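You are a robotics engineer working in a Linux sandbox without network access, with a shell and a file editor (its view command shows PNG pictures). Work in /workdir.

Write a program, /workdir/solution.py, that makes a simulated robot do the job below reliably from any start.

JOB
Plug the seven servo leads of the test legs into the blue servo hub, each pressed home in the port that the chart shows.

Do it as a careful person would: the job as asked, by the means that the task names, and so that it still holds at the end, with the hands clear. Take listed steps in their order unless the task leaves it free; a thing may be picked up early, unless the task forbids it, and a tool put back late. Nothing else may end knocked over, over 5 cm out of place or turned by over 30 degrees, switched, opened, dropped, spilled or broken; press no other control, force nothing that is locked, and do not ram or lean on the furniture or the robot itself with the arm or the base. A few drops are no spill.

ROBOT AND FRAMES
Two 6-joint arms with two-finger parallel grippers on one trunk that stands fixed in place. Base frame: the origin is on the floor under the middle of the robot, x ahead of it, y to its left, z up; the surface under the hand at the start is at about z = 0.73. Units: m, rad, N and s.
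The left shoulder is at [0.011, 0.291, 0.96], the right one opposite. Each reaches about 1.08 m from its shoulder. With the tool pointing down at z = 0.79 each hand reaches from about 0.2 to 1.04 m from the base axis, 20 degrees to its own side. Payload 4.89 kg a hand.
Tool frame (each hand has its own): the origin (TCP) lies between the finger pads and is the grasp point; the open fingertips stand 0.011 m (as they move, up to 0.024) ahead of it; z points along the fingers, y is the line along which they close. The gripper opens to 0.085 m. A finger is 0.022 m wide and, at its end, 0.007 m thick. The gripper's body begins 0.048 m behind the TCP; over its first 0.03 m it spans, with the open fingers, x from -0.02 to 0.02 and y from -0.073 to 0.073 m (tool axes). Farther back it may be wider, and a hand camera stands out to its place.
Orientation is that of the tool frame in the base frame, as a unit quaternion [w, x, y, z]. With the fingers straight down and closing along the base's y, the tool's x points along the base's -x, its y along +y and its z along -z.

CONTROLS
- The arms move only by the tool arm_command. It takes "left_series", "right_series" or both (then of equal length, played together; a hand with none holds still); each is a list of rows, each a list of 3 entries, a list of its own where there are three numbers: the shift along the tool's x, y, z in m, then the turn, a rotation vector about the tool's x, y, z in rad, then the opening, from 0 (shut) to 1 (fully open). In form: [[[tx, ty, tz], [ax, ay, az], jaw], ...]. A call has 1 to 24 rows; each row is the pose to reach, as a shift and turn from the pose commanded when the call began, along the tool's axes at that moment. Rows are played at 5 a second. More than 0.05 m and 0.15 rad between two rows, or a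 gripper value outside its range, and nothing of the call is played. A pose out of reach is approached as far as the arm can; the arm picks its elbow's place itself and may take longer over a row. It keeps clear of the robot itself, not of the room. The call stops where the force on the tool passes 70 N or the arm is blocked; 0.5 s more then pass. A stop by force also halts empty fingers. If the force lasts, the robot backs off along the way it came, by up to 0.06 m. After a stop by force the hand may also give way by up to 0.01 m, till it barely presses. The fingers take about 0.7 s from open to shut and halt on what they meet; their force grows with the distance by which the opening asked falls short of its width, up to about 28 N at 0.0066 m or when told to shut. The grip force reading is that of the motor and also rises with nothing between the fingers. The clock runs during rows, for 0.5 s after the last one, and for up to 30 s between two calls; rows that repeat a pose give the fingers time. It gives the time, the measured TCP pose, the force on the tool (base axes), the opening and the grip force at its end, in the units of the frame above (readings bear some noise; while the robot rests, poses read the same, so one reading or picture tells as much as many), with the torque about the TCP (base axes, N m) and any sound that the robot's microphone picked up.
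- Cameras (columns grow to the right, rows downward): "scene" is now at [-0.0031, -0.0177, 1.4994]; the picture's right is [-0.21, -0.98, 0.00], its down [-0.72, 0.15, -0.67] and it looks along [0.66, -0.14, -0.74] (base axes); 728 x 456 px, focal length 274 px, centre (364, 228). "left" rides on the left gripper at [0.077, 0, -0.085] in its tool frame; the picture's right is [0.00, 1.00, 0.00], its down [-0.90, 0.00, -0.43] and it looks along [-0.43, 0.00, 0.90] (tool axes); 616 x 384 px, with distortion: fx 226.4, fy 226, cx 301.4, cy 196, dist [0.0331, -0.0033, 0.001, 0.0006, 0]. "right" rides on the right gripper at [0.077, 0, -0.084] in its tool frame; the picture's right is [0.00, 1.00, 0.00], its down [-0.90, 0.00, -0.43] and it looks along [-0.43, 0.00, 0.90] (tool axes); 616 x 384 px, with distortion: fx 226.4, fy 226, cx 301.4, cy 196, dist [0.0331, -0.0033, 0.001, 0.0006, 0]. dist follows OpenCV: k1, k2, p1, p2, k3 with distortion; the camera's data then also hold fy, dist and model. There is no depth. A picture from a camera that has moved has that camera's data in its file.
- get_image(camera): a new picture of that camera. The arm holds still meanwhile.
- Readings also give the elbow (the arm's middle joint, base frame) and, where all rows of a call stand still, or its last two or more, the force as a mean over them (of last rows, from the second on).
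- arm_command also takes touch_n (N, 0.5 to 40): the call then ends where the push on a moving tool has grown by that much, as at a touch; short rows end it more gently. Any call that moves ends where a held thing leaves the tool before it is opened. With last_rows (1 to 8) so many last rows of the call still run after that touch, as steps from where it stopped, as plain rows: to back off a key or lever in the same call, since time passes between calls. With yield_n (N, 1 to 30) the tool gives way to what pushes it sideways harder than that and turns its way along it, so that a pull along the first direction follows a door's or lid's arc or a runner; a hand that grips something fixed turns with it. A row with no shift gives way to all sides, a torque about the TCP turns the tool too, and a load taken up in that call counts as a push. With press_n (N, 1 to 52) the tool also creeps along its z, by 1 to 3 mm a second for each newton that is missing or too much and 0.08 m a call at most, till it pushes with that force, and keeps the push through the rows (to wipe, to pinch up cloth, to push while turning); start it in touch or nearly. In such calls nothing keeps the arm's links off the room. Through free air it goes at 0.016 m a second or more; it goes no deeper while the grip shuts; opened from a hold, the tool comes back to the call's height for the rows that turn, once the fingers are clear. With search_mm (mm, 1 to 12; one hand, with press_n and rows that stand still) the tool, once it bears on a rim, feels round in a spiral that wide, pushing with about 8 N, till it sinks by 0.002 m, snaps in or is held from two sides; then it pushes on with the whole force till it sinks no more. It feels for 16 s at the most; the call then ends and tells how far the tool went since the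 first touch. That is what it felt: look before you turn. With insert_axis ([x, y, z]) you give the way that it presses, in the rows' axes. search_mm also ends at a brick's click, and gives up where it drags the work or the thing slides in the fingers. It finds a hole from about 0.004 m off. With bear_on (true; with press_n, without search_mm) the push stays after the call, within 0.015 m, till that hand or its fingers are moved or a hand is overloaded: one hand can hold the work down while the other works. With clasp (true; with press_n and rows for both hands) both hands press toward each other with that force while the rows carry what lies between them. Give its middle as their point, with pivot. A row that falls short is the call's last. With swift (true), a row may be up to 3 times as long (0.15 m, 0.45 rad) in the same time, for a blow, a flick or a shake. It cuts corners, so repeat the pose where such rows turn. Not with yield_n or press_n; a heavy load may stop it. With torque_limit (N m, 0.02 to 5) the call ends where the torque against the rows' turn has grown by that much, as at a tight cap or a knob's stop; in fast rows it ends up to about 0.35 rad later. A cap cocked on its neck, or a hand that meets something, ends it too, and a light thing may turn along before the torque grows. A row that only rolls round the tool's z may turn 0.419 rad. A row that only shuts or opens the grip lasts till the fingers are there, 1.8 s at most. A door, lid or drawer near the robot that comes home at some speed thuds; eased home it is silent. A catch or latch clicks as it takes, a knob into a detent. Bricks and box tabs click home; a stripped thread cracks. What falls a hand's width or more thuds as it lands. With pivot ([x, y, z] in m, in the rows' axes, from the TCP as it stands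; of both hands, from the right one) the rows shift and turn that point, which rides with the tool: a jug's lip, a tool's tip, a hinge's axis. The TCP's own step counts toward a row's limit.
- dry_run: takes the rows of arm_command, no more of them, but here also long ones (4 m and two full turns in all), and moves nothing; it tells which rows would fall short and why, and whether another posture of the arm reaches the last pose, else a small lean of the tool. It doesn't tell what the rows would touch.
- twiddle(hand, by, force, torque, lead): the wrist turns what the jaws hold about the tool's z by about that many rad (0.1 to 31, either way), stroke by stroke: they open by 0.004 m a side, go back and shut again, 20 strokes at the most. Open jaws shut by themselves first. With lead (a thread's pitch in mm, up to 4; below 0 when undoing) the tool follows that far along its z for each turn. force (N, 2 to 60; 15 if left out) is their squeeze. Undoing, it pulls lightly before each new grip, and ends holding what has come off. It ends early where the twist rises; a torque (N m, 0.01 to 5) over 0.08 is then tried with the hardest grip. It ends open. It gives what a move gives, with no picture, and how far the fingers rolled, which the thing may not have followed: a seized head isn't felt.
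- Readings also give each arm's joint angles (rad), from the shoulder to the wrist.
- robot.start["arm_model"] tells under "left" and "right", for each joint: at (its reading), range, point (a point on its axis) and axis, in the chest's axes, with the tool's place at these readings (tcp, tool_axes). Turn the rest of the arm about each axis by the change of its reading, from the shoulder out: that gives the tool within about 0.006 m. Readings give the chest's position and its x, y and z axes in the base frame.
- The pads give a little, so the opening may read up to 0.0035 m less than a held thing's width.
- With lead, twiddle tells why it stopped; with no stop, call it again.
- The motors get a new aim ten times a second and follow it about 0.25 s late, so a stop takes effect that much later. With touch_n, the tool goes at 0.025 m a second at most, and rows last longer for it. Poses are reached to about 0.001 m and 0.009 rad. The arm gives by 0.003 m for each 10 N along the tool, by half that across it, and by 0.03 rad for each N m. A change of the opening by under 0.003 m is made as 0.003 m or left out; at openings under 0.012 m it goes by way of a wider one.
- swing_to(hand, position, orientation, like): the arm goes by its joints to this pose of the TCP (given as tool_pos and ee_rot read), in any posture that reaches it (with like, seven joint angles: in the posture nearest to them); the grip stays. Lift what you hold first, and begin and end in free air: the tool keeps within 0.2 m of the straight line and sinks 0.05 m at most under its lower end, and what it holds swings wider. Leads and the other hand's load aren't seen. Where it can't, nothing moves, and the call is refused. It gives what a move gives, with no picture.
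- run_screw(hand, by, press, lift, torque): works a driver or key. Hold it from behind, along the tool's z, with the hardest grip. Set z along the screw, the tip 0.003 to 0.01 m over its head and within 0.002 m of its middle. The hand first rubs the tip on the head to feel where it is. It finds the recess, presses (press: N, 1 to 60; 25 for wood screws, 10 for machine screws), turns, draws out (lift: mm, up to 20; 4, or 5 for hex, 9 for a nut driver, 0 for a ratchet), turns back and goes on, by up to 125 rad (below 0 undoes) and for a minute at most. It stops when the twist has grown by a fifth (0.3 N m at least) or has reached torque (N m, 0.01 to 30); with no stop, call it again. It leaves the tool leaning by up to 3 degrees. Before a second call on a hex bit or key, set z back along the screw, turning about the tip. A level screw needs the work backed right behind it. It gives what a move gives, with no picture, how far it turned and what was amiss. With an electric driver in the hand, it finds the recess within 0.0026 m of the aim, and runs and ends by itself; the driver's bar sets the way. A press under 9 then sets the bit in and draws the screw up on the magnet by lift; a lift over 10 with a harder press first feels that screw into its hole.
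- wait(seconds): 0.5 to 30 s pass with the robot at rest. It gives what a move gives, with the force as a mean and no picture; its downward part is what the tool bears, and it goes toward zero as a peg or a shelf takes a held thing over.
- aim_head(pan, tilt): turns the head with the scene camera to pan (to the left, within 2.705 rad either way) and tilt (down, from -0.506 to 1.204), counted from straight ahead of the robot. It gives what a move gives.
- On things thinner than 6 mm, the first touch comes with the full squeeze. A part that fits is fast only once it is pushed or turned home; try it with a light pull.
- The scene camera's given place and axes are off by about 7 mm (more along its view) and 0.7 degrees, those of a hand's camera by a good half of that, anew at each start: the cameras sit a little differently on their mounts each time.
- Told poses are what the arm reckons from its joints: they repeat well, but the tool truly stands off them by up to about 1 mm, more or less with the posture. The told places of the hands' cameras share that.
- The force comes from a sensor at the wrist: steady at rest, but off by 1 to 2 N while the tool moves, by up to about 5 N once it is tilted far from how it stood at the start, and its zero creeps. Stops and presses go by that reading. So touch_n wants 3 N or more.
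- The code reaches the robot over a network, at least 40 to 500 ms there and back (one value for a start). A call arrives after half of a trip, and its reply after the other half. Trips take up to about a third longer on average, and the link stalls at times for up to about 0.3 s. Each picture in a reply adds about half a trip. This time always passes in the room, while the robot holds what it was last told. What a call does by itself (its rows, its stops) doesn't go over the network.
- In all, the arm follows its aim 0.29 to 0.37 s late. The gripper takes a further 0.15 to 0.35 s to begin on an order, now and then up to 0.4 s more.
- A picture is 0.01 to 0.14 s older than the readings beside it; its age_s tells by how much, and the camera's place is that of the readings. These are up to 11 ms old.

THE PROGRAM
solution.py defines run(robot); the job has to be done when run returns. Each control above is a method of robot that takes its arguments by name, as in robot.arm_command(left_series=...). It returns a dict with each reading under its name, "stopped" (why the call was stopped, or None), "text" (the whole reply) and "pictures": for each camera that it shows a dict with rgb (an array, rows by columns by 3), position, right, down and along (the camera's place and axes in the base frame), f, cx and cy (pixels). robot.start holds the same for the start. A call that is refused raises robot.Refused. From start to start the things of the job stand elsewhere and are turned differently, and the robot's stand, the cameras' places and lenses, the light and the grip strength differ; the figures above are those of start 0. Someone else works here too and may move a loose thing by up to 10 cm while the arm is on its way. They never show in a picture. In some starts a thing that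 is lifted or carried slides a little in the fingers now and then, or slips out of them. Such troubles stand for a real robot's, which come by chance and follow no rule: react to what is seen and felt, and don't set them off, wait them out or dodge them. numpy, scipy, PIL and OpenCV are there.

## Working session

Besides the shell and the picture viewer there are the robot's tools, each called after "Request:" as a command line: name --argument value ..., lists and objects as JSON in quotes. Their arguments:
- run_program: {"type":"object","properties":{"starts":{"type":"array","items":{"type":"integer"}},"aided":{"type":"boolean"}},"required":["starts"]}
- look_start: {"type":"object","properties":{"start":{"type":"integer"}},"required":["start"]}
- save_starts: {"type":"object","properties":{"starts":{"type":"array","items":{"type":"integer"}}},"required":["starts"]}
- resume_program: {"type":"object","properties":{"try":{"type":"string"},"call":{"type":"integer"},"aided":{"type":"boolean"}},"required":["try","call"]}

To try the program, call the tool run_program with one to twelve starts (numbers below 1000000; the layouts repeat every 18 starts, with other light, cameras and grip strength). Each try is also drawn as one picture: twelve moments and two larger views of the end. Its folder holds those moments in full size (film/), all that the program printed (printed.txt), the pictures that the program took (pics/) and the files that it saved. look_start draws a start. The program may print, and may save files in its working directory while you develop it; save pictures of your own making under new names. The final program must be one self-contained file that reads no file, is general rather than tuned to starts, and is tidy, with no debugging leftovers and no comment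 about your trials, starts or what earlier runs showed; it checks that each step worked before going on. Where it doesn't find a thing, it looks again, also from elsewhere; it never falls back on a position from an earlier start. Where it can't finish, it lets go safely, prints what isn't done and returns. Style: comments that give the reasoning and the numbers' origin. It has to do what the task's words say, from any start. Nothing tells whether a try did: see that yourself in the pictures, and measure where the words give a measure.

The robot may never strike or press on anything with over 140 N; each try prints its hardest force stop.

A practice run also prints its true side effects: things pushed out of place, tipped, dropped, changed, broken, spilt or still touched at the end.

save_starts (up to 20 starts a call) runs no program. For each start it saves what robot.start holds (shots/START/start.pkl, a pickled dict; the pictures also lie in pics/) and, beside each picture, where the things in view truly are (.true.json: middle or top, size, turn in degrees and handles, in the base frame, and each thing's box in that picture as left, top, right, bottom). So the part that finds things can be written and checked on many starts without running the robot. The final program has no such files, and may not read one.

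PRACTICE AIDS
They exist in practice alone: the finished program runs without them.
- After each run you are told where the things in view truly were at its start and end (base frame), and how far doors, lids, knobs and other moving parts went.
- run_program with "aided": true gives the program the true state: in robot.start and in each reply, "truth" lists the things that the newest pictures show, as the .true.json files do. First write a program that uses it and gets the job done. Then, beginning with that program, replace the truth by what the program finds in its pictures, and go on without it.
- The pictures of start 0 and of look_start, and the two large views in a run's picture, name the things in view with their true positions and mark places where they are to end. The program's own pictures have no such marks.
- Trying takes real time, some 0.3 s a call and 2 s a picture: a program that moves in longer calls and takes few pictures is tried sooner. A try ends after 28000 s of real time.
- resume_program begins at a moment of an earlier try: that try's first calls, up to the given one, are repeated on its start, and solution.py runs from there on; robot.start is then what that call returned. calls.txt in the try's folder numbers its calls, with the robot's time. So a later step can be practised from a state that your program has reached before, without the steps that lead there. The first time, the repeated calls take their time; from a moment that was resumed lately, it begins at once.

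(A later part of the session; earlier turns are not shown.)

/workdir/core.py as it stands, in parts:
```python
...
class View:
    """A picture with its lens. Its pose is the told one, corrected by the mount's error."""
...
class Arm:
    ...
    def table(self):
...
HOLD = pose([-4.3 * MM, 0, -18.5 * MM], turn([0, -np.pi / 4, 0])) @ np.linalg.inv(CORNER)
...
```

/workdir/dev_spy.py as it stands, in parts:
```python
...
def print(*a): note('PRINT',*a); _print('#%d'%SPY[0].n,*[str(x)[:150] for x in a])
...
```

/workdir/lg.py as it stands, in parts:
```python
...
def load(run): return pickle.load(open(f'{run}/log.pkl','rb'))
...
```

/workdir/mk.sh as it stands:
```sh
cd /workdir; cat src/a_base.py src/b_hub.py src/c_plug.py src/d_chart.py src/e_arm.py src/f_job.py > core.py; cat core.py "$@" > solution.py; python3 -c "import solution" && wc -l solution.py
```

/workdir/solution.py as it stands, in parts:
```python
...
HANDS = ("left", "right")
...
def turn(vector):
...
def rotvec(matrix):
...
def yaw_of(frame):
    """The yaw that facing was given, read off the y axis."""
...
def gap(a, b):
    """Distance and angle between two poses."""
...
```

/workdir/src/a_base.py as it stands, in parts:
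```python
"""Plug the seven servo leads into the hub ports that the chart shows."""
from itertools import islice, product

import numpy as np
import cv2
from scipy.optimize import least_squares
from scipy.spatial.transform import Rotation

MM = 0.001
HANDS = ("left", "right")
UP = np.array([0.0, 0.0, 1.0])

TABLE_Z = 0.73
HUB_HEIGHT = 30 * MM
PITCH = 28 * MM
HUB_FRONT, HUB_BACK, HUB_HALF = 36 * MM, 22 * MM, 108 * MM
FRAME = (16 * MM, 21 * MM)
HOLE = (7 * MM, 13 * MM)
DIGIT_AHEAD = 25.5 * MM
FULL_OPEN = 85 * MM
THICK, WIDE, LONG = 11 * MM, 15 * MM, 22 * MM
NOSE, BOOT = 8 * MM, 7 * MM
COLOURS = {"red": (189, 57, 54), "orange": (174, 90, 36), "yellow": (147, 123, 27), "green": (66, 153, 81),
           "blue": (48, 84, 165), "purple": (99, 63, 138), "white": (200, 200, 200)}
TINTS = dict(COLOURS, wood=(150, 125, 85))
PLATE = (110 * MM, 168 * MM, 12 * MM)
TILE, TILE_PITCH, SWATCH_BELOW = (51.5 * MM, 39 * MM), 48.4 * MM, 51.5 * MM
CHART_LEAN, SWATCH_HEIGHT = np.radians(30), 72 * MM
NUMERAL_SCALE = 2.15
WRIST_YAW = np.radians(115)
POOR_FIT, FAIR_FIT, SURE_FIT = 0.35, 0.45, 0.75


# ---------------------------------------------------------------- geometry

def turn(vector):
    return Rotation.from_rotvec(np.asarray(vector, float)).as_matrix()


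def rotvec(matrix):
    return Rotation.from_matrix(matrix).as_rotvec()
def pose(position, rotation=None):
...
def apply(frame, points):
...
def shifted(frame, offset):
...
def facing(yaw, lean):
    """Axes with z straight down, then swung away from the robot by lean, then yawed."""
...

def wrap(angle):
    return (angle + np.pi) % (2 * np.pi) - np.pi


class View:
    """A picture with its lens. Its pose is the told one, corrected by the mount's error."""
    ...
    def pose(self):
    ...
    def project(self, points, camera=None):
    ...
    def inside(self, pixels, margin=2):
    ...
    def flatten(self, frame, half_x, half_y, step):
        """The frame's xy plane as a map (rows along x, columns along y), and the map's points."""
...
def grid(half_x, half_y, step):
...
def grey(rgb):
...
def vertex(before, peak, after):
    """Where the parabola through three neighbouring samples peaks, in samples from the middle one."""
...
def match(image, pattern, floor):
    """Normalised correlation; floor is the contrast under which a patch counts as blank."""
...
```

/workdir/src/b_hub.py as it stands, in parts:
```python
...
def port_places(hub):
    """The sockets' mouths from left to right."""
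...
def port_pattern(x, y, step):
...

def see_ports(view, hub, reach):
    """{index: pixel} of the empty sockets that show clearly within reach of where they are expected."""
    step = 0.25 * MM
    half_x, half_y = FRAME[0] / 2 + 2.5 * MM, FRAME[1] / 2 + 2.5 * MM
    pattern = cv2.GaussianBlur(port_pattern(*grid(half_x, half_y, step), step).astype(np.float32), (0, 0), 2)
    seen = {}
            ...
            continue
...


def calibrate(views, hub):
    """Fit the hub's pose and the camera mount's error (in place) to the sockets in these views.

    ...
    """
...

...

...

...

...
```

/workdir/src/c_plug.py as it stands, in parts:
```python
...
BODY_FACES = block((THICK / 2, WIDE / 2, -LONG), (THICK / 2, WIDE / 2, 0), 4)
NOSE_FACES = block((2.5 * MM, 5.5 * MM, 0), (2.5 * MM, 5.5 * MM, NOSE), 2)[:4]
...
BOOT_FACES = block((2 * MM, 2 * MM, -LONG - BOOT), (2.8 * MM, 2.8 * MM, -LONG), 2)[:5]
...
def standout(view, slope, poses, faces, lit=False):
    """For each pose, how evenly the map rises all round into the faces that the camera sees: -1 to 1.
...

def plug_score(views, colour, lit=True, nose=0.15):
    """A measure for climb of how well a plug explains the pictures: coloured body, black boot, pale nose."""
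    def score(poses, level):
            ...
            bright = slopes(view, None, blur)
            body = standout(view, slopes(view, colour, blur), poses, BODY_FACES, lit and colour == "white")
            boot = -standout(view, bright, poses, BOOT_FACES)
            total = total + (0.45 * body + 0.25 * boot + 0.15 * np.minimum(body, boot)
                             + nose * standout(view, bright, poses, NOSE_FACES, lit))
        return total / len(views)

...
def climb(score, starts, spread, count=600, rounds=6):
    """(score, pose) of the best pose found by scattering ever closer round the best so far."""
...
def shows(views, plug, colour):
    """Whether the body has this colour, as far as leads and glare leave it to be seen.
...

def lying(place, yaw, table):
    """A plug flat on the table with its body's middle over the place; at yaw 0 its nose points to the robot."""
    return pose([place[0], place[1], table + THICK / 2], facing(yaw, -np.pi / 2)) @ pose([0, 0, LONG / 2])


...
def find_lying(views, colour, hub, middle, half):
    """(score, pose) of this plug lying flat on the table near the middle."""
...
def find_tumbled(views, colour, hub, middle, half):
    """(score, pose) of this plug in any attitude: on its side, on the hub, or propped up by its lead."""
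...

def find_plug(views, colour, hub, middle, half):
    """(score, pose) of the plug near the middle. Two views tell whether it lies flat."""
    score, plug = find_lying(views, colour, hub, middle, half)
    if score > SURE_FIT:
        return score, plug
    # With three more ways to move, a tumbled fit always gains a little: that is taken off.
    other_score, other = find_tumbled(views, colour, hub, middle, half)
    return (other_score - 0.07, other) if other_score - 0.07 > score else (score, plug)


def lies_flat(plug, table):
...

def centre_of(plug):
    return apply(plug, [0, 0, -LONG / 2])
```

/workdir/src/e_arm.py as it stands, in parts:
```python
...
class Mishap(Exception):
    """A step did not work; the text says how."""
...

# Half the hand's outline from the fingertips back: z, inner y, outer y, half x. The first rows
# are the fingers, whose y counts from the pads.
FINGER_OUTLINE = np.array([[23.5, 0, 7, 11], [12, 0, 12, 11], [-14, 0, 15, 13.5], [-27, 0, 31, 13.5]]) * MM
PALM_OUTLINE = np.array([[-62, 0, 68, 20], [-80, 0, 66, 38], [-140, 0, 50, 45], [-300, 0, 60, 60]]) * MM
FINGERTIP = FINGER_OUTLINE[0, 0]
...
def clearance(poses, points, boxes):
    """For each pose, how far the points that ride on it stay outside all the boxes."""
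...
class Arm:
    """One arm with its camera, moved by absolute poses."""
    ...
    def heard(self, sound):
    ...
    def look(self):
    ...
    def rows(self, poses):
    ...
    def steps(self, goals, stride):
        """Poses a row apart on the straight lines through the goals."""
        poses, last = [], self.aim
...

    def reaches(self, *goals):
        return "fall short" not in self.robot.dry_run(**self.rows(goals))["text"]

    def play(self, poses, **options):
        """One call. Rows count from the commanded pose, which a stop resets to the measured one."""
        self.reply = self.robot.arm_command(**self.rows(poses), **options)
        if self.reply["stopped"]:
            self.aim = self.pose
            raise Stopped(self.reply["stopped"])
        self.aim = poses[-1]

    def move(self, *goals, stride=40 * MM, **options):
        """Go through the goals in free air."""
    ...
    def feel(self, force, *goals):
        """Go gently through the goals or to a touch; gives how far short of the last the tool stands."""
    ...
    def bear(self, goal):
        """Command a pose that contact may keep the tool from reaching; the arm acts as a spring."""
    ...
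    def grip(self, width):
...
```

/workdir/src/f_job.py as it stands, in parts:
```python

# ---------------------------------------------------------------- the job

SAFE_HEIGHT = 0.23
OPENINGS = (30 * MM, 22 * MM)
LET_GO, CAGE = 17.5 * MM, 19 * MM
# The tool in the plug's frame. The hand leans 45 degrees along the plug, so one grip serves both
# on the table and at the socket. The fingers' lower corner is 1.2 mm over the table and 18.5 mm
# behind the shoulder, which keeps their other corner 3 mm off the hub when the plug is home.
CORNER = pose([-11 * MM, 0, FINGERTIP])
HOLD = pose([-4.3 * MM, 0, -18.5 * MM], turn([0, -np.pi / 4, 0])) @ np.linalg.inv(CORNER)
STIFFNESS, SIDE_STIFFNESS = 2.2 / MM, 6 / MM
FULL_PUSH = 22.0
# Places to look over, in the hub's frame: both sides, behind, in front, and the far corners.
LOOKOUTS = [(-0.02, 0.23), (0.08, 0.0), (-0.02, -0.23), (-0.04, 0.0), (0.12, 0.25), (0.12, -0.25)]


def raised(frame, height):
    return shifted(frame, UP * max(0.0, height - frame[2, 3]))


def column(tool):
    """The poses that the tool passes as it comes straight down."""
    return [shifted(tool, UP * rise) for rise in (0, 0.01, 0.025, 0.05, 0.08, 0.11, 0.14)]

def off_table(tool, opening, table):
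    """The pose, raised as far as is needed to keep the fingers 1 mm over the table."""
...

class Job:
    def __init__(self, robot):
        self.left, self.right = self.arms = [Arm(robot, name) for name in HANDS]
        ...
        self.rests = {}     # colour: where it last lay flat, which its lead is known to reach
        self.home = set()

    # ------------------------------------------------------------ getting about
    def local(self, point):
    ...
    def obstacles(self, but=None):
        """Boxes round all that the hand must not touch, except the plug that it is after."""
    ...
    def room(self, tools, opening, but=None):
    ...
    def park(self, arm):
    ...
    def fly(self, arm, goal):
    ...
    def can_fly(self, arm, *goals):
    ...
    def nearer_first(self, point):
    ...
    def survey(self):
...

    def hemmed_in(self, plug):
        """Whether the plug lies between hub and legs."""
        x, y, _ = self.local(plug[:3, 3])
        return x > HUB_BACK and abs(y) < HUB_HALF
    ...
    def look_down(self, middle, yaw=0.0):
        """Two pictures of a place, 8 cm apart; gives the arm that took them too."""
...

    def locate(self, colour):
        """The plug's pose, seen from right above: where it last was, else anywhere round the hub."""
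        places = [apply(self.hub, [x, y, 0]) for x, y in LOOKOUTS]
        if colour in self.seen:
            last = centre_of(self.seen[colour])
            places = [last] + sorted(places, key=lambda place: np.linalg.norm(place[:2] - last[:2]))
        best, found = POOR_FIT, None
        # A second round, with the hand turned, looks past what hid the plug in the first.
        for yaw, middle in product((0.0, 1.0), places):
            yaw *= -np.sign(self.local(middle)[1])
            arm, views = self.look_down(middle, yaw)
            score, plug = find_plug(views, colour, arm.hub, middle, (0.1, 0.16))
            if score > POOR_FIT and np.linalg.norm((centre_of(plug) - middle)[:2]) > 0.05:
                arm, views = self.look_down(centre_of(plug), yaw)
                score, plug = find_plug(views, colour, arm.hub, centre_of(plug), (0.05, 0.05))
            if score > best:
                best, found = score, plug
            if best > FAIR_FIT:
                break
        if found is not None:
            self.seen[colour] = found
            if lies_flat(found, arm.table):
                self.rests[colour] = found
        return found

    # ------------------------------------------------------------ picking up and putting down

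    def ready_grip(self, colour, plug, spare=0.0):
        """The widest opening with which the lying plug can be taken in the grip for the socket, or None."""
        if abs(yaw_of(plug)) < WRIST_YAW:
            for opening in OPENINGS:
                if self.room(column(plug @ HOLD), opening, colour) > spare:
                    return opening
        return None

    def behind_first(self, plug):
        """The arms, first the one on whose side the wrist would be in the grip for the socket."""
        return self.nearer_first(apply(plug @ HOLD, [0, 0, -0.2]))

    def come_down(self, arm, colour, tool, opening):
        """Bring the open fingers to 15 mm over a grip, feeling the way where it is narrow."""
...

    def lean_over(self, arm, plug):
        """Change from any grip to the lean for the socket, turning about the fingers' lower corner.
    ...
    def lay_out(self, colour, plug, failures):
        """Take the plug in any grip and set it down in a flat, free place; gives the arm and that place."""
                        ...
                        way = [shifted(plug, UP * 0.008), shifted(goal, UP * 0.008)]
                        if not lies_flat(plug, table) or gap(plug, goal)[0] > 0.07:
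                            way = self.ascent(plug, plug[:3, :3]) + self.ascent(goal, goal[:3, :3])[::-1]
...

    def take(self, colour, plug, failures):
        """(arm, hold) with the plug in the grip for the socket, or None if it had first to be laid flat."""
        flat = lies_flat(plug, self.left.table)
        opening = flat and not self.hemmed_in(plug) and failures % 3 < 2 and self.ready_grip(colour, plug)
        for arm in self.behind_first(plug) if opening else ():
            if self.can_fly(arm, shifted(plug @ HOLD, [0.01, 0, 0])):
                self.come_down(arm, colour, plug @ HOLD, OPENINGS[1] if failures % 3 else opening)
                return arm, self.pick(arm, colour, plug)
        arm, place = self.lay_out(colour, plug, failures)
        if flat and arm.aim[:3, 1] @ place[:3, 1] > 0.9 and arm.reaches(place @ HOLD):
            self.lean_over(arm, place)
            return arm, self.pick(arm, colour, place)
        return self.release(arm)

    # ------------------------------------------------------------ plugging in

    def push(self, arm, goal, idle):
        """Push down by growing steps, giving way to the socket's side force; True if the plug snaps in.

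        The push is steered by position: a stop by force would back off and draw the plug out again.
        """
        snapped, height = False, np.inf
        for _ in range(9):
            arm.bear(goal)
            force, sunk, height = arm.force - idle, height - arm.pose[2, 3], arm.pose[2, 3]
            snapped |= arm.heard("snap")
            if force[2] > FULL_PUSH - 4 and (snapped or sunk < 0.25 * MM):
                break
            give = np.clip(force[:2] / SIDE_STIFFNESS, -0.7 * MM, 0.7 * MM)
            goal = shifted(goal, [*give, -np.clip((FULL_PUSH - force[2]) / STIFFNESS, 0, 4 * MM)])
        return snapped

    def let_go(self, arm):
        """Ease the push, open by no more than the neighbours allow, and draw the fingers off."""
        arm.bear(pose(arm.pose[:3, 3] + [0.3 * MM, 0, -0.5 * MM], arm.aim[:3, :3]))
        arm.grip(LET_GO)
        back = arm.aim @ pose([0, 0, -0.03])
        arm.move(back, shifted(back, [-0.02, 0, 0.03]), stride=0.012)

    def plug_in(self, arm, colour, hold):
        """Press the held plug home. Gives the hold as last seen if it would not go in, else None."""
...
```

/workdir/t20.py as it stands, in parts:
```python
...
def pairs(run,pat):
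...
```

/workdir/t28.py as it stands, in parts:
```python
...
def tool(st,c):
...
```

```bash
cd /workdir; cp -r src src_v2; python3 - <<'E'
import re
def sub(path, old, new):
    s=open(path).read(); assert s.count(old)==1,(path,old,s.count(old)); open(path,'w').write(s.replace(old,new))

# ---- a_base: header with comments
s=open('src/a_base.py').read()
head='''"""Plug the seven servo leads into the hub ports that the chart shows.

Each hand's camera is first calibrated on the hub's sockets, and the chart is read. Every plug is
then found by fitting its shape to two pictures, taken in a leaning grip, stood upright over its
socket and pushed until it snaps in. A last look checks that all seven stand home.
"""
from itertools import islice, product

import cv2
import numpy as np
from scipy.optimize import least_squares
from scipy.spatial.transform import Rotation

MM = 0.001
UP = np.array([0.0, 0.0, 1.0])

# From the robot's description.
TABLE_Z = 0.73
FULL_OPEN = 85 * MM

# Sizes of the parts. Where the parts stand is always taken from the pictures.
HUB_HEIGHT = 30 * MM
HUB_FRONT, HUB_BACK, HUB_HALF = 36 * MM, 22 * MM, 108 * MM      # its top, from the middle socket
PITCH = 28 * MM                                                 # from socket to socket
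FRAME, HOLE = (16 * MM, 21 * MM), (7 * MM, 13 * MM)             # a socket: white frame, black hole
DIGIT_AHEAD = 25.5 * MM                                         # from a socket to its numeral
THICK, WIDE, LONG = 11 * MM, 15 * MM, 22 * MM                   # a plug's body
NOSE, BOOT = 8 * MM, 7 * MM                                     # its pale nose and its black boot
PLATE = (110 * MM, 168 * MM, 12 * MM)                           # the wooden plate under the legs
TILE, TILE_PITCH = (51.5 * MM, 39 * MM), 48.4 * MM              # the chart's numeral tiles
SWATCH_BELOW, SWATCH_HEIGHT = 51.5 * MM, 72 * MM                # a swatch: under its tile, over the table
CHART_LEAN = np.radians(30)
NUMERAL_SCALE = 2.15                                            # the chart's numerals against the hub's

# The parts' colours in white light.
COLOURS = {"red": (189, 57, 54), "orange": (174, 90, 36), "yellow": (147, 123, 27), "green": (66, 153, 81),
           "blue": (48, 84, 165), "purple": (99, 63, 138), "white": (200, 200, 200)}
TINTS = dict(COLOURS, wood=(150, 125, 85))

# Scores of a plug's fit. Clutter can match a plug's outline by about a third, a half-hidden or
# white plug by about half, and a coloured plug in plain view by three quarters or more.
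POOR_FIT, FAIR_FIT, SURE_FIT = 0.35, 0.45, 0.75


'''
open('src/a_base.py','w').write(head+s[s.index('# ---------------------------------------------------------------- geometry'):])
sub('src/a_base.py','''def wrap(angle):
    return (angle + np.pi) % (2 * np.pi) - np.pi


''','''# ---------------------------------------------------------------- pictures

''')

# ---- b_hub: vacancy
s=open('src/b_hub.py').read()
i,j=s.index('def see_ports'),s.index('def calibrate')
s=s[:i]+'''def socket_fit(view, mouth, reach, step):
    """How well an empty socket matches at each shift from this mouth, and whether all of that is in view."""
    half_x, half_y = FRAME[0] / 2 + 2.5 * MM, FRAME[1] / 2 + 2.5 * MM
    pattern = port_pattern(*grid(half_x, half_y, step), step).astype(np.float32)
    flat, points = view.flatten(mouth, half_x + reach, half_y + reach, step)
    return (match(grey(flat), cv2.GaussianBlur(pattern, (0, 0), 0.5 * MM / step), 4),
            view.inside(view.project(points[::20, ::20])).all())


def vacant(views, hub, index):
    """Whether a view shows the socket empty. A pale plug, shaded in the middle, mimics that up to 0.7."""
    mouth = pose(port_places(hub)[index], hub[:3, :3])
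    return any(socket_fit(view, mouth, 2 * MM, 0.5 * MM)[0].max() > 0.8 for view in views)


def see_ports(view, hub, reach):
    """{index: pixel} of the empty sockets that show clearly within reach of where they are expected."""
    step, seen = 0.25 * MM, {}
    for index, place in enumerate(port_places(hub)):
        mouth = pose(place, hub[:3, :3])
        fit, in_view = socket_fit(view, mouth, reach, step)
        row, column = np.unravel_index(np.argmax(fit), fit.shape)
        if fit[row, column] > 0.85 and in_view and 0 < row < fit.shape[0] - 1 and 0 < column < fit.shape[1] - 1:
            x = row + vertex(*fit[row - 1:row + 2, column]) - (fit.shape[0] - 1) / 2
            y = column + vertex(*fit[row, column - 1:column + 2]) - (fit.shape[1] - 1) / 2
            seen[index] = view.project(apply(mouth, [x * step, y * step, 0]))
    return seen


'''+s[j:]
open('src/b_hub.py','w').write(s.rstrip('\n')+'\n')

# ---- c_plug: pitch
sub('src/c_plug.py','''def lying(place, yaw, table):
    """A plug flat on the table with its body's middle over the place; at yaw 0 its nose points to the robot."""
    return pose([place[0], place[1], table + THICK / 2], facing(yaw, -np.pi / 2)) @ pose([0, 0, LONG / 2])
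''','''def centre_of(plug):
    return apply(plug, [0, 0, -LONG / 2])


def lying(place, yaw, table, pitch=0.0):
    """A plug on the table with its body's middle over the place; at yaw 0 its nose points to the robot.

    With a pitch it lies nose down, as when its lead props it up.
    """
    plug = pose([place[0], place[1], 0], facing(yaw, pitch - np.pi / 2)) @ pose([0, 0, LONG / 2])
    lowest = min(apply(plug, faces)[..., 2].min() for faces in (BODY_FACES, NOSE_FACES, BOOT_FACES))
    return shifted(plug, UP * (table - lowest))


def levelled(plug, table):
    """The pose as the pads will leave it, or None unless the plug lies about broad side down on the table."""
    x, y, z = -plug[:3, 2]
    level = lying(centre_of(plug), np.arctan2(y, x), table, np.arcsin(np.clip(z, -1, 1)))
    # Closing pads roll a plug back from 25 degrees. Its nose may point 35 degrees down or 12 up.
    if abs(plug[2, 1]) < 0.42 and -0.2 < z < 0.57 and abs(centre_of(plug)[2] - centre_of(level)[2]) < 5 * MM:
        return level
    return None
''')
s=open('src/c_plug.py').read()
s=s[:s.index('def find_plug')]+'''def find_plug(views, colour, hub, middle, half):
    """(score, pose) of the plug near the middle. Two views tell whether it lies flat."""
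    score, plug = find_lying(views, colour, hub, middle, half)
    others = [] if score > SURE_FIT else [find_tumbled(views, colour, hub, middle, half)]
    if plug is not None:
        others.append(climb(plug_score(views, colour), plug, [4 * MM, 2 * MM, 3 * MM, 0.1, 0.4, 0.3], rounds=7))
    # With three more ways to move, a free fit always gains a little: that is taken off.
    return max([(score, plug)] + [(value - 0.07, other) for value, other in others], key=lambda fit: fit[0])
'''
open('src/c_plug.py','w').write('\n'+s.lstrip('\n').join(['\n','']))
E
head -5 src/c_plug.py; grep -n "wrap(\|HANDS\|WRIST_YAW" src/*.py | head -20
```

```text
# ---------------------------------------------------------------- the plugs
# Plug frame: origin where the nose leaves the body, z along the nose, x out of a broad face.

src/f_job.py:35:        self.left, self.right = self.arms = [Arm(robot, name) for name in HANDS]
src/f_job.py:220:        if abs(yaw_of(plug)) < WRIST_YAW:
src/f_job.py:309:            if abs(yaw) < WRIST_YAW - 0.2:
src/f_job.py:351:                        if abs(yaw_of(grip)) < WRIST_YAW and self.room(column(grip), opening, colour) > 0:
src/f_job.py:370:                if (abs(yaw_of(end)) > WRIST_YAW or abs(yaw_of(end) - yaw_of(tool)) > 2.9 or end[2, 2] > -0.55
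```

```bash
cd /workdir; cat > t31.py <<'E'
from t28 import *
from t20 import pairs
ports={'purple': 3, 'orange': 6, 'green': 2, 'white': 4, 'blue': 0, 'yellow': 5, 'red': 1}
E={}
for d in sorted(glob.glob('runs/016_*')):
    M=pickle.load(open(d+'/meta.pkl','rb'))
    for n,tag,c,st,g in pickle.load(open(d+'/log.pkl','rb')):
        if tag.endswith('regard') and 'white' not in tag and n<250:
            col=tag.split()[0]; hub,mount=M[c]; p=tool(st,c)@np.linalg.inv(HOLD); v=View(g['pictures'][c],mount)
            t=[t for t in g['truth'] if t['name']==col+' plug']
            if not t or t[0]['tilt']>5: continue
            off=1e3*(np.array(t[0]['centre'])-apply(p,[0,0,-0.0105]))@p[:3,:3]
            for lit in (True,False):
                starts=[p@pose([0,0,z*MM]) for z in range(-12,9,4)]
                s,q=climb(plug_score([v],col,lit=lit),starts,[0,1.5*MM,3*MM,0,0,0],300)
                E.setdefault((col,lit),[]).append([s,*(1e3*(centre_of(q)-centre_of(p))@p[:3,1:3]-off[1:])])
np.set_printoptions(precision=2)
for k in sorted(E): a=np.array(E[k]); print(k,len(a),a.mean(0),a.std(0),a[:,0].min().round(2),abs(a[:,1:]).max(0))
E={}
for d in sorted(glob.glob('runs/01[56]_*')):
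    for n,views,mid,hub,tr in pairs(d,'inspect')[:1]:
        for c,i in ports.items():
            t=tr.get(c+' plug'); home=t and np.linalg.norm(np.array(t['centre'])-port_places(hub)[i]-[0,0,0.0105])<0.005
            if not home: continue
            port=pose(port_places(hub)[i],hub[:3,:3]@facing(0,0))
            for lit in (True,False):
                s,q=climb(plug_score(views,c,lit=lit,nose=0),[port@pose([0,0,-r*MM]) for r in range(0,9,2)],[0,0,2*MM,0.1,0.1,0] if not lit else [0,1*MM,2*MM,0,0,0])
                E.setdefault((c,lit),[]).append([s,1e3*(q[2,3]-port[2,3]),1e3*t['centre'][2]-770.5])
for k in sorted(E): a=np.array(E[k]); print(k,a[:,0].min().round(2),a[:,1].round(1), a[:,2].max())
E
python3 t31.py
```

```text
('blue', False) 10 [ 0.51  0.41 -1.08] [0.08 0.58 0.7 ] 0.4 [1.48 1.97]
('blue', True) 10 [ 0.46  0.59 -1.13] [0.04 0.48 0.61] 0.39 [1.39 1.81]
('green', False) 12 [ 0.5  -0.31 -0.51] [0.07 0.73 0.32] 0.38 [1.33 0.93]
('green', True) 12 [ 0.4  -0.22 -0.61] [0.05 0.71 0.34] 0.31 [1.28 1.04]
('orange', False) 12 [ 0.64 -0.15 -0.21] [0.05 0.59 0.48] 0.53 [1.14 1.19]
('orange', True) 12 [ 0.56 -0.08 -0.25] [0.03 0.57 0.5 ] 0.49 [1.14 1.23]
('purple', False) 10 [ 0.5  -0.51 -0.56] [0.06 0.64 0.4 ] 0.38 [1.17 1.17]
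('purple', True) 10 [ 0.4  -0.49 -0.7 ] [0.03 0.64 0.44] 0.36 [1.17 1.38]
('red', False) 22 [ 0.53  0.42 -1.34] [0.09 0.51 0.56] 0.4 [1.23 2.08]
('red', True) 22 [ 0.47  0.48 -1.43] [0.08 0.5  0.59] 0.36 [1.21 2.39]
('yellow', False) 10 [ 0.66  0.33 -0.77] [0.07 0.47 0.91] 0.57 [1.13 1.85]
('yellow', True) 10 [ 0.54  0.42 -0.89] [0.07 0.49 0.94] 0.45 [1.15 2.12]
('blue', False) 0.4 [ 0.3  0.2  0.3  0.2 -1.   0.  -0.3 -0.4 -0.9] 0.5
('blue', True) 0.4 [ 0.4  0.4  0.5  0.2  0.2  0.6  0.   0.2 -0.3] 0.5
('green', False) 0.32 [ 0.3  0.9 -0.2  0.9 -0.4 -0.2  0.7 -0.2 -0.9] 0.5
('green', True) 0.33 [0.9 1.1 0.2 1.3 0.5 0.4 0.7 0.4 0.2] 0.5
('orange', False) 0.55 [-0.3 -1.2 -0.7 -0.9 -0.9 -0.  -1.1 -1.1 -0.7] 0.5
('orange', True) 0.55 [ 0.  -0.4 -0.3 -0.1 -0.2  0.5 -0.5 -0.6  0.2] 0.5
('purple', False) 0.4 [-0.1 -0.1 -0.2 -0.1 -0.9 -0.8 -0.5 -0.7 -1.2] 0.5
('purple', True) 0.38 [ 0.7  0.1 -0.1  0.2 -0.2 -0.3  0.   0.3 -0.5] 0.5
('red', False) 0.37 [-0.1  0.5  0.6  0.3 -0.6  0.2 -0.  -0.2 -0.3] 0.5
('red', True) 0.38 [ 0.4  0.3  0.5 -0.2 -0.1  0.6  0.2  0.3  0.4] 0.5
('white', False) 0.24 [-1.5 -1.3 -1.  -1.  -1.2 -1.9] 0.5
('white', True) 0.24 [-0.6 -0.2 -0.7 -0.2 -0.6 -0.9] 0.5
('yellow', False) 0.52 [ 0.1 -0.5  0.2 -0.5 -0.8 -0.8 -1.  -0.8  0.9] 2.5
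('yellow', True) 0.52 [ 0.  -0.2 -0.3 -0.1 -0.4  0.1 -0.7  0.1  1.1] 2.5
```

```bash
cd /workdir; python3 - <<'E'
def sub(path, old, new):
    s=open(path).read(); assert s.count(old)==1,(path,old,s.count(old)); open(path,'w').write(s.replace(old,new))
P='src/c_plug.py'
sub(P,'''def plug_score(views, colour, lit=True, nose=0.15):''','''def plug_score(views, colour):''')
sub(P,'''BODY_FACES, lit and colour == "white")''','''BODY_FACES, lit=colour == "white")''')
sub(P,'''            total = total + (0.45 * body + 0.25 * boot + 0.15 * np.minimum(body, boot)
                             + nose * standout(view, bright, poses, NOSE_FACES, lit))
''','''            nose = standout(view, bright, poses, NOSE_FACES, lit=True)
            # The parts count about by their outlines' lengths; the minimum rewards having both.
            total = total + 0.45 * body + 0.25 * boot + 0.15 * nose + 0.15 * np.minimum(body, boot)
''')
P='src/e_arm.py'
sub(P,'''        self.reply = self.robot.arm_command(**self.rows(poses), **options)
''','''        try:
            self.reply = self.robot.arm_command(**self.rows(poses), **options)
        except self.robot.Refused as why:
            raise Mishap(f"a move is refused: {why}")
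''')
sub(P,'''# Half the hand's outline from the fingertips back: z, inner y, outer y, half x. The first rows
# are the fingers, whose y counts from the pads.
''','''# Half the hand's outline from the fingertips back: z, inner y, outer y, half x. The sizes are the
# robot's stated ones, filled in from its pictures. The fingers' y counts from the pads.
''')
sub(P,'''        """Poses a row apart on the straight lines through the goals."""''','''        """Poses a row apart on the straight lines through the goals. A row may go 0.05 m and 0.15 rad."""''')
sub(P,'''    def reaches(self, *goals):
        return "fall short" not in self.robot.dry_run(**self.rows(goals))["text"]
''','''    def reaches(self, *goals):
        try:
            return "fall short" not in self.robot.dry_run(**self.rows(goals))["text"]
        except self.robot.Refused:
            return False
''')

s=open('src/f_job.py').read()
def cut(a,b): return s[s.index(a):s.index(b)]
head='''

# ---------------------------------------------------------------- the job

SAFE_HEIGHT = 0.23                  # over the table; the legs are 0.171 m tall
WRIST_YAW = np.radians(115)         # how far the wrist turns either way in all postures used here
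OPENINGS = (30 * MM, 22 * MM)       # for coming down round a plug: with room, and in a tight place
CAGE = 19 * MM                      # loose round a plug, but too close for it to turn
LET_GO = 17.5 * MM                  # as wide as the fingers can open between two seated plugs
# The tool in the plug's frame. The hand leans 45 degrees along the plug, so one grip serves both
# on the table and at the socket. The fingers' lower corner is 1.2 mm over the table and 18.5 mm
# behind the shoulder, which keeps their other corner 3 mm off the hub when the plug is home.
CORNER = pose([-11 * MM, 0, FINGERTIP])
HOLD = pose([-4.3 * MM, 0, -18.5 * MM], turn([0, -np.pi / 4, 0])) @ np.linalg.inv(CORNER)
# How the leaning arm yields, in N/m, downward and sideways.
STIFFNESS, SIDE_STIFFNESS = 2.2 / MM, 6 / MM
# The catch takes about 15 N, push fits 30 N at most, and the pads keep their hold up to about 34 N.
FULL_PUSH, HARD_PUSH = 22.0, 29.0
# Places to look over, in the hub's frame: both sides, behind, in front, and the far corners.
LOOKOUTS = [(-0.02, 0.23), (0.08, 0.0), (-0.02, -0.23), (-0.04, 0.0), (0.12, 0.25), (0.12, -0.25)]


'''
body=cut('def raised','    def locate')
body=body.replace('[Arm(robot, name) for name in HANDS]','[Arm(robot, "left"), Arm(robot, "right")]')
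body=body.replace('''class Job:
''','''def over(port, ahead, height):
    """The pose of an upright plug this far in front of a socket, with its nose this high over the hub."""
    return port @ pose([ahead, 0, -NOSE - height])


class Job:
''')
body=body.replace('''    def hemmed_in(self, plug):
        """Whether the plug lies between hub and legs."""
        x, y, _ = self.local(plug[:3, 3])''','''    def hemmed_in(self, frame):
        """Whether a plug or a hand is between hub and legs."""
        x, y, _ = self.local(frame[:3, 3])''')
rest='''    def locate(self, colour):
        """The plug's pose, seen from right above: where it last was, else anywhere round the hub."""
        places = [apply(self.hub, [x, y, 0]) for x, y in LOOKOUTS]
        if colour in self.seen:
            last = centre_of(self.seen[colour])
            places = [last] + sorted(places, key=lambda place: np.linalg.norm(place[:2] - last[:2]))
        best, found = POOR_FIT, None
        # A second round, with the hand turned, looks past what hid the plug in the first.
        for yaw, middle in product((0.0, 1.0), places):
            yaw *= -np.sign(self.local(middle)[1])
            arm, views = self.look_down(middle, yaw)
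            score, plug = find_plug(views, colour, arm.hub, middle, (0.1, 0.16))
            if score > POOR_FIT and np.linalg.norm((centre_of(plug) - middle)[:2]) > 0.05:
                arm, views = self.look_down(centre_of(plug), yaw)
                score, plug = find_plug(views, colour, arm.hub, centre_of(plug), (0.05, 0.05))
            if score > best:
                best, found = score, plug
            if best > FAIR_FIT:
                break
        if found is not None:
            level = levelled(found, arm.table)
            if level is not None:
                found = self.rests[colour] = level
            self.seen[colour] = found
        return found

    # ------------------------------------------------------------ picking up and putting down

    def ready_grip(self, colour, plug, spare=0.0):
        """The widest opening with which the lying plug can be taken in the grip for the socket, or None."""
        if abs(yaw_of(plug)) < WRIST_YAW:
            for opening in OPENINGS:
                if self.room(column(plug @ HOLD), opening, colour) > spare:
                    return opening
        return None

    def behind_first(self, plug):
        """The arms, first the one on whose side the wrist would be in the grip for the socket."""
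        return self.nearer_first(apply(plug @ HOLD, [0, 0, -0.2]))

    def come_down(self, arm, colour, tool, opening):
        """Bring the open fingers to 15 mm over a grip, feeling the way where it is narrow."""
        arm.jaw = opening / FULL_OPEN
        narrow = self.room(column(tool)[3:], opening, colour) < 0.01
        self.fly(arm, shifted(tool, UP * (0.14 if narrow else 0.05)))
        if arm.feel(8, shifted(tool, UP * 0.015)) > 3 * MM:
            raise Mishap("something is in the hand's way")

    def close_on(self, arm, tool, widths):
        # A fingertip may land on a lead, which is 3 mm thick; the grip is still good then.
        if arm.feel(6, tool) > 4 * MM:
            raise Mishap("the fingers cannot get down beside it")
        arm.grip(0)
        if not widths[0] < arm.opening < widths[1]:
            raise Mishap(f"the fingers shut to {arm.opening / MM:.1f} mm")

    def pick(self, arm, colour, expected):
        """Take the lying plug that the open fingers stand over; gives the tool's pose in the plug's frame."""
        def laid(centre, like):
            return lying(centre, yaw_of(like), arm.table, np.arcsin(-expected[2, 2]))

        # The plug may have been moved meanwhile, and the palm drags at its lead, mostly backward.
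        # So the hand looks and follows until little is left to follow.
        plug = expected
        for _ in range(3):
            starts = [laid(centre_of(plug) + plug[:3, 2] * slide * MM, plug) for slide in range(-16, 9, 4)]
            score, fit = climb(plug_score([arm.look()], colour), starts, [0, 6 * MM, 4 * MM, 0.3, 0, 0])
            # White in the hand's shadow shows little more than its boot, a quarter of the score.
            if score < (0.25 if colour == "white" else FAIR_FIT):
                raise Mishap("it is no longer where it was")
            step = np.linalg.norm((centre_of(fit) - centre_of(plug))[:2])
            # Where the hand has no room to follow the plug's turn, the pads turn it back as they shut.
            plug = next((each for each in (laid(centre_of(fit), fit), laid(centre_of(fit), expected))
                         if self.room(each @ HOLD, arm.opening, colour) > -1.5 * MM), None)
            if plug is None:
                raise Mishap("it has shifted into a tight place")
            self.seen[colour] = plug
            tool = off_table(plug @ HOLD, arm.opening, arm.table)
            arm.move(shifted(tool, UP * (arm.aim[2, 3] - tool[2, 3])), stride=5 * MM)
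            if step < 3.5 * MM:
                break
        self.close_on(arm, tool, (WIDE - 1.5 * MM, WIDE + 1.2 * MM))
        # The pads have turned the plug along them and pushed it to their middle.
        hold = np.linalg.inv(plug) @ arm.pose
        return pose([hold[0, 3], 0, hold[2, 3]], turn([0, rotvec(hold[:3, :3])[1], 0]))

    def regard(self, arm, colour, hold, slides=range(-12, 9, 4)):
        """The hold as the hand's camera shows it, trying these slides (mm) along the plug.

        The camera faces the plug's broad side, so it sees such a slide, and the sideways offset
        between the true fingers and the arm's reckoning.
        """
        if abs(arm.opening - WIDE) > 2 * MM:
            raise Mishap("it has slipped in the fingers")
        starts = [arm.pose @ np.linalg.inv(hold) @ pose([0, 0, slide * MM]) for slide in slides]
        score, plug = climb(plug_score([arm.look()], colour), starts, [0, 1.5 * MM, 3 * MM, 0, 0, 0], 300)
        # Of an upright white plug only the boot counts, and that lies in shade.
        return np.linalg.inv(plug) @ arm.pose if score > 0.12 else hold

    def ascent(self, plug, axes):
        """Plug poses from where it lies up to the lane in front of the sockets, where it has these axes.

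        In the lane the plug passes 25 mm over the seated ones, and its lead slides over theirs.
        """
        x, y, _ = self.local(plug[:3, 3])
        inward = (self.legs[:3, 3] - plug[:3, 3]) * [1, 1, 0]
        # Far from the legs the lead has no slack to spare; near them the hand needs room to turn.
        slack = 0.015 * inward / np.linalg.norm(inward) if abs(y) > HUB_HALF else np.zeros(3)
        away = self.hub[:3, 0] * min(0.0, 0.04 - x)
        high = raised(shifted(plug, slack), self.hub[2, 3] + (0.025 if abs(y) > HUB_HALF + 0.02 else 0.05))
        return [shifted(plug, UP * 0.02 + slack / 2), high, shifted(high, away),
                pose(apply(self.hub, [-0.02, np.clip(y, -0.15, 0.15), 0.057]), axes)]

    def resting_places(self, colour, table):
        """Flat poses from which the plug can be taken for the socket, those most like its last one first."""
        y = self.local(self.seen[colour][:3, 3])[1]
        rest = self.rests.get(colour, lying(apply(self.hub, [0.04, np.copysign(0.17, y), 0]), 0, table))
        middle, legs = centre_of(rest), self.legs[:3, 3]
        # The lead is known to reach to where the plug lay, and to its socket.
        tether = 5 * MM + max(np.linalg.norm((each - legs)[:2])
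                              for each in (middle, port_places(self.hub)[self.ports[colour]]))

        def effort(shift):
            # Backing the plug up bunches its lead under the palm, so that counts threefold.
            return np.hypot(*shift) + 2 * max(0.0, -rest[:2, 2] @ shift)

        sizes = np.array([4, 8, 12, 18, 26, 36, 48, 62, 80, 100, 120]) * MM
        shifts = np.array(sorted(product(np.r_[-sizes, 0, sizes], repeat=2), key=effort))
        shifts = shifts[np.linalg.norm(middle[:2] + shifts - legs[:2], axis=1) < tether]
        places = []
        for swing in np.radians(np.arange(-270, 271, 7.5)):
            # The wrist keeps 0.2 rad in hand to follow a plug that turns as it is let go.
            if abs(yaw_of(rest) + swing) < WRIST_YAW - 0.2:
                plugs = np.tile(lying(middle, yaw_of(rest) + swing, table), (len(shifts), 1, 1))
                plugs[:, :2, 3] += shifts
                # 18 mm beside the body take an open finger.
                free = np.flatnonzero(clearance(plugs, BODY_FACES.reshape(-1, 3), self.obstacles(colour)) > 0.018)
                free = (k for k in free if self.ready_grip(colour, plugs[k], 3 * MM))
                # A turn counts as far as it moves the lead 5 cm behind the plug.
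                places += [(effort(shifts[k]) + 0.05 * abs(swing), plugs[k]) for k in islice(free, 200)][::10][:4]
        return [plug for _, plug in sorted(places, key=lambda place: place[0])]

    def put_down(self, arm, colour, hold, way, plug):
        """Carry the plug along the way and set it on the table by feel."""
        # Where the fingers reach past the plug, it falls the last few millimetres.
        tool = off_table(plug @ hold, arm.opening, arm.table)
        arm.move(*[each @ hold for each in way], shifted(tool, UP * 0.008), stride=25 * MM)
        arm.feel(5, tool)
        self.seen[colour] = plug

    def release(self, arm, colour):
        """Open the hand and lift it clear."""
        if arm.jaw == 0:
            arm.grip(max(arm.opening + 8 * MM, LET_GO))
        way = [arm.aim @ pose([0, 0, -0.025])]
        # Next to the legs a leaning hand lies under the leads that hang from them, and would lift them.
        upright = pose(way[0][:3, 3], facing(yaw_of(arm.aim), 0))
        if self.hemmed_in(arm.aim) and self.room(column(upright), arm.opening, colour) > 0:
            way.append(upright)
        arm.move(*way, raised(way[-1], TABLE_Z + SAFE_HEIGHT), stride=0.02)

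'''
mid=cut('    def lean_over','    def take(')
mid=mid.replace('''                        if not lies_flat(plug, table) or gap(plug, goal)[0] > 0.07:''','''                        if levelled(plug, table) is None or gap(plug, goal)[0] > 0.07:''')
tail='''    def take(self, colour, plug, failures):
        """(arm, hold) with the plug in the grip for the socket, or None if it had first to be laid flat.

        The grip changes with the failures so far: wide, narrow, and by way of laying the plug out anew.
        """
        level = levelled(plug, self.left.table) is not None
        opening = level and not self.hemmed_in(plug) and failures % 3 < 2 and self.ready_grip(colour, plug)
        for arm in self.behind_first(plug) if opening else ():
            if self.can_fly(arm, shifted(plug @ HOLD, [0.01, 0, 0])):
                self.come_down(arm, colour, plug @ HOLD, OPENINGS[1] if failures % 3 else opening)
                return arm, self.pick(arm, colour, plug)
        arm, place = self.lay_out(colour, plug, failures)
        if level and arm.aim[:3, 1] @ place[:3, 1] > 0.9 and arm.reaches(place @ HOLD):
            self.lean_over(arm, place)
            return arm, self.pick(arm, colour, place)
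        return self.release(arm, colour)

    # ------------------------------------------------------------ plugging in

    def touch_hub(self, arm, port, hold):
        """Set the nose on the hub's top in front of the socket; gives the socket at the height felt."""
        goal = over(port, IN_FRONT, -2 * MM) @ hold
        idle = arm.force
        for _ in range(5):
            arm.bear(goal)
            # The force reads to within 2 N.
            if (arm.force - idle)[2] > 3.5:
                break
            goal = shifted(goal, -3 * MM * UP)
        return shifted(port, UP * (arm.pose[2, 3] - (over(port, IN_FRONT, 0) @ hold)[2, 3]))

    def push(self, arm, goal, rim):
        """Push down by growing steps, giving way to the socket's side force; True if the plug snaps in.

        The push is steered by position: a stop by force would back off and draw the plug out again.
        It is harder once the tool is 2 mm under the rim's height, where a finger may rub on a neighbour.
        """
        idle, snapped, height = arm.force, False, np.inf
        for _ in range(12):
            arm.bear(goal)
            force, sunk, height = arm.force - idle, height - arm.pose[2, 3], arm.pose[2, 3]
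            snapped |= arm.heard("snap")
            wanted = HARD_PUSH if height < rim - 2 * MM and not snapped else FULL_PUSH
            if force[2] > wanted - 3 and (snapped or sunk < 0.25 * MM):
                break
            give = np.clip(force[:2] / SIDE_STIFFNESS, -0.7 * MM, 0.7 * MM)
            goal = shifted(goal, [*give, -np.clip((wanted - force[2]) / STIFFNESS, 0, 4 * MM)])
        arm.bear(pose(arm.pose[:3, 3] + [0.3 * MM, 0, -0.5 * MM], arm.aim[:3, :3]))
        return snapped

    def seek(self, arm, port, hold):
        """Push at the socket, and beside it for as long as the nose meets the rim; True once it snaps in."""
        rim = (over(port, 0, 0) @ hold)[2, 3]
        # The camera cannot see how far the plug has swung toward or away from it, so misses are
        # followed up along that line. The socket's chamfer draws a plug in from 1.3 mm off.
        for miss in (0, 2, -2, 4, -4):
            # Under load the leaning arm slips forward, so it aims 0.5 mm short.
            ahead = (0.5 - miss) * MM
            arm.move(over(port, ahead, 2 * MM) @ hold, stride=5 * MM)
            if self.push(arm, over(port, ahead, -3.5 * MM) @ hold, rim):
                return True
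            entered = arm.pose[2, 3] < rim - 3 * MM
            arm.move(raised(arm.aim, rim + 2 * MM), stride=4 * MM)
            if entered:
                break
        return False

    def let_go(self, arm):
        """Open by no more than the neighbours allow, and draw the fingers off."""
        arm.grip(LET_GO)
        back = arm.aim @ pose([0, 0, -0.03])
        arm.move(back, shifted(back, [-0.02, 0, 0.03]), stride=0.012)

    def plug_in(self, arm, colour, hold):
        """Press the held plug home. Gives the hold as last seen if it would not go in, else None."""
        told = arm.port(self.ports[colour])
        for sweep, last in ((6 * MM, False), (11 * MM, True)):
            arm.move(over(told, IN_FRONT, 0.025) @ hold, stride=0.012)
            hold = self.regard(arm, colour, hold)
            arm.move(over(told, IN_FRONT, 3 * MM) @ hold, stride=0.008)
            port = self.touch_hub(arm, told, hold)
            # Slid forward, the plug has too little of the pads; slid back, the fingers would meet the hub.
            slide = (port @ hold)[2, 3] - (told @ HOLD)[2, 3]
            if not -2.5 * MM < slide < 7 * MM:
                break
            # Skimming over the socket and past it, the nose shoves aside any lead that has sagged onto the hub.
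            arm.move(over(port, IN_FRONT, 1.5 * MM) @ hold, over(port, -sweep, 1.5 * MM) @ hold, stride=5 * MM)
            if self.seek(arm, port, hold):
                hold = self.regard(arm, colour, hold, slides=[0])
                # The catch also takes with a lead squeezed under the shoulder, 2 mm short of home.
                if last or (arm.pose @ np.linalg.inv(hold))[2, 3] < port[2, 3] + 1.1 * MM:
                    return self.let_go(arm)
                print(f"{colour} plug: it stands proud; drawing it out again")
            arm.move(raised(arm.aim, (over(port, 0, 0.025) @ hold)[2, 3]), stride=4 * MM)
        return shifted(hold, [0, 0, told[2, 3] - port[2, 3]])

    def connect(self, colour):
        """Take one plug from wherever it is to its socket."""
        failures = 0
        for _ in range(6):
            try:
                plug = self.locate(colour)
                if plug is None:
                    return print(f"{colour} plug: it is not to be seen")
                taken = self.take(colour, plug, failures)
                if taken is None:
                    failures += failures % 3 == 2
                    continue
                arm, hold = taken
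                port = arm.port(self.ports[colour])
                lane = over(port, 0.02, 0.047)
                arm.move(*[each @ hold for each in self.ascent(self.seen[colour], port[:3, :3]) + [lane]],
                         stride=25 * MM)
                hold = self.plug_in(arm, colour, hold)
                if hold is None:
                    return self.home.add(colour)
                print(f"{colour} plug: it does not go in; laying it down for a new grip")
                failures += 1
                place = (self.resting_places(colour, arm.table) + [self.seen[colour]])[0]
                self.put_down(arm, colour, hold, [lane] + self.ascent(place, port[:3, :3])[::-1], place)
                self.release(arm, colour)
            except Mishap as why:
                print(f"{colour} plug: {why}")
                failures += 1
                self.free_hands(colour)

    def free_hands(self, colour):
        """After a mishap: set down what a hand still holds, open it and lift it clear."""
        for arm, _ in product(self.arms, range(3)):
            try:
                if arm.jaw == 0:
                    # The fingers get time to shut, if the plug is gone. It is looked for here first.
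                    arm.grip(0)
                    self.seen[colour] = arm.pose @ np.linalg.inv(HOLD)
                    if arm.opening > 5 * MM and arm.pose[2, 3] > arm.table + 0.035:
                        arm.feel(4, shifted(arm.aim, UP * (arm.table + 0.025 - arm.aim[2, 3])))
                if arm.jaw == 0 or arm.aim[2, 3] < TABLE_Z + SAFE_HEIGHT - 0.01:
                    self.release(arm, colour)
            except Mishap as why:
                print(f"{arm.name} hand: {why}")

    # ------------------------------------------------------------ checking

    def inspect(self):
        """{colour: height over home} of the plugs that still stand in their sockets, seen from low in front."""
        arm = self.left if self.left.aim[2, 3] < self.right.aim[2, 3] else self.right
        goals = [arm.hub @ pose([-0.055, way * arm.side * 0.04, 0.07], facing(0, np.radians(42))) for way in (1, -1)]
        self.fly(arm, goals[0])
        views = [arm.look()]
        arm.move(goals[1])
        views.append(arm.look())
        rises = {}
        for colour in self.home:
            port = arm.port(self.ports[colour])
            starts = [port @ pose([0, 0, -rise * MM]) for rise in range(0, 9, 2)]
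            score, plug = climb(plug_score(views, colour), starts, [0, MM, 2 * MM, 0, 0, 0])
            # White hardly stands out from the table: there the hidden socket has to do.
            there = colour == "white" or score > 0.25 or shows(views, port, colour)
            if there and not vacant(views, arm.hub, self.ports[colour]):
                rises[colour] = plug[2, 3] - port[2, 3]
        return rises

    def press_again(self, colour, rise):
        """Take a plug that stands proud in its socket by the usual grip and press it home."""
        arm = self.nearer_first(port_places(self.hub)[self.ports[colour]])[0]
        tool = shifted(arm.port(self.ports[colour]), UP * rise) @ HOLD
        try:
            arm.grip(CAGE)
            self.fly(arm, shifted(tool @ pose([0, 0, -0.03]), [-0.02, 0, 0.03]))
            arm.move(tool @ pose([0, 0, -0.03]))
            self.close_on(arm, tool, (WIDE - 1.5 * MM, WIDE + 1.5 * MM))
            self.push(arm, shifted(arm.aim, -2 * MM * UP), tool[2, 3])
            self.let_go(arm)
        except Mishap as why:
            print(f"{colour} plug: {why}")
            self.free_hands(colour)

    def work(self):
        self.survey()
        order = self.order()
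        for _ in range(4):
            for colour in order:
                if colour in self.proud:
                    self.press_again(colour, self.proud[colour])
                elif colour not in self.home:
                    self.connect(colour)
            rises = self.inspect()
            self.home = set(rises)
            # The pictures give the height to about 1 mm; a plug that is off its catch stands 3.5 mm high.
            self.proud = {colour: rise for colour, rise in rises.items() if rise > 2 * MM}
            if len(self.home) == len(order) and not self.proud:
                return


def run(robot):
    job = Job(robot)
    try:
        job.work()
    except (Mishap, robot.Refused) as why:
        print(f"Cannot go on: {why}")
    for arm in job.arms:
        try:
            job.park(arm)
        except Mishap as why:
            print(f"{arm.name} hand: {why}")
    undone = [colour for colour in COLOURS if colour not in job.home or colour in job.proud]
    print(f"Not pressed home: {', '.join(undone)}" if undone else "All seven leads are plugged in.")
'''
body=body.replace('''        self.home = set()
''','''        self.home = set()   # the colours that are plugged in
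        self.proud = {}     # colour: how far it stands over home
''')
head=head.replace('''# How the leaning arm''','''# A spot on the hub's top between a socket's frame and its numeral.
IN_FRONT = 14 * MM
# How the leaning arm''')
open('src/f_job.py','w').write(head+body+rest+mid+tail)
E
sh mk.sh; grep -n "lies_flat" solution.py; python3 -m pyflakes solution.py 2>/dev/null; cat t24.py
```

```text
1363 solution.py
# plan test: for all layouts, what does take() do for each plug
import pickle,glob,json,time
from core import *
np.set_printoptions(precision=3,suppress=True,linewidth=200)
class R: pass
for run in sorted(glob.glob('runs/015_start*')):
    M=pickle.load(open(f'{run}/meta.pkl','rb'))
    r=R(); r.start=pickle.load(open('shots/0/start.pkl','rb'))
    J=Job(r); J.legs,J.furniture,J.ports,J.seen,J.rests=M['state']; J.hub=J.left.hub=M['left'][0]; J.right.hub=M['right'][0]
    for c in ('white','green'):
        if c in J.seen:
            p=J.seen[c]; t=time.time(); P=J.resting_places(c,J.left.table); t=time.time()-t
            g=next(J.loose_grips(c,p,J.left.table))
            print(run,c,J.local(centre_of(p)),round(np.degrees(yaw_of(p))),J.ready_grip(c,p),len(P),'%.1fs'%t,[(1e3*(centre_of(q)-centre_of(p))[:2],round(np.degrees(yaw_of(q)))) for q in P[:3]],np.degrees(yaw_of(g[0])),g[0][2,2:],g[1])
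```

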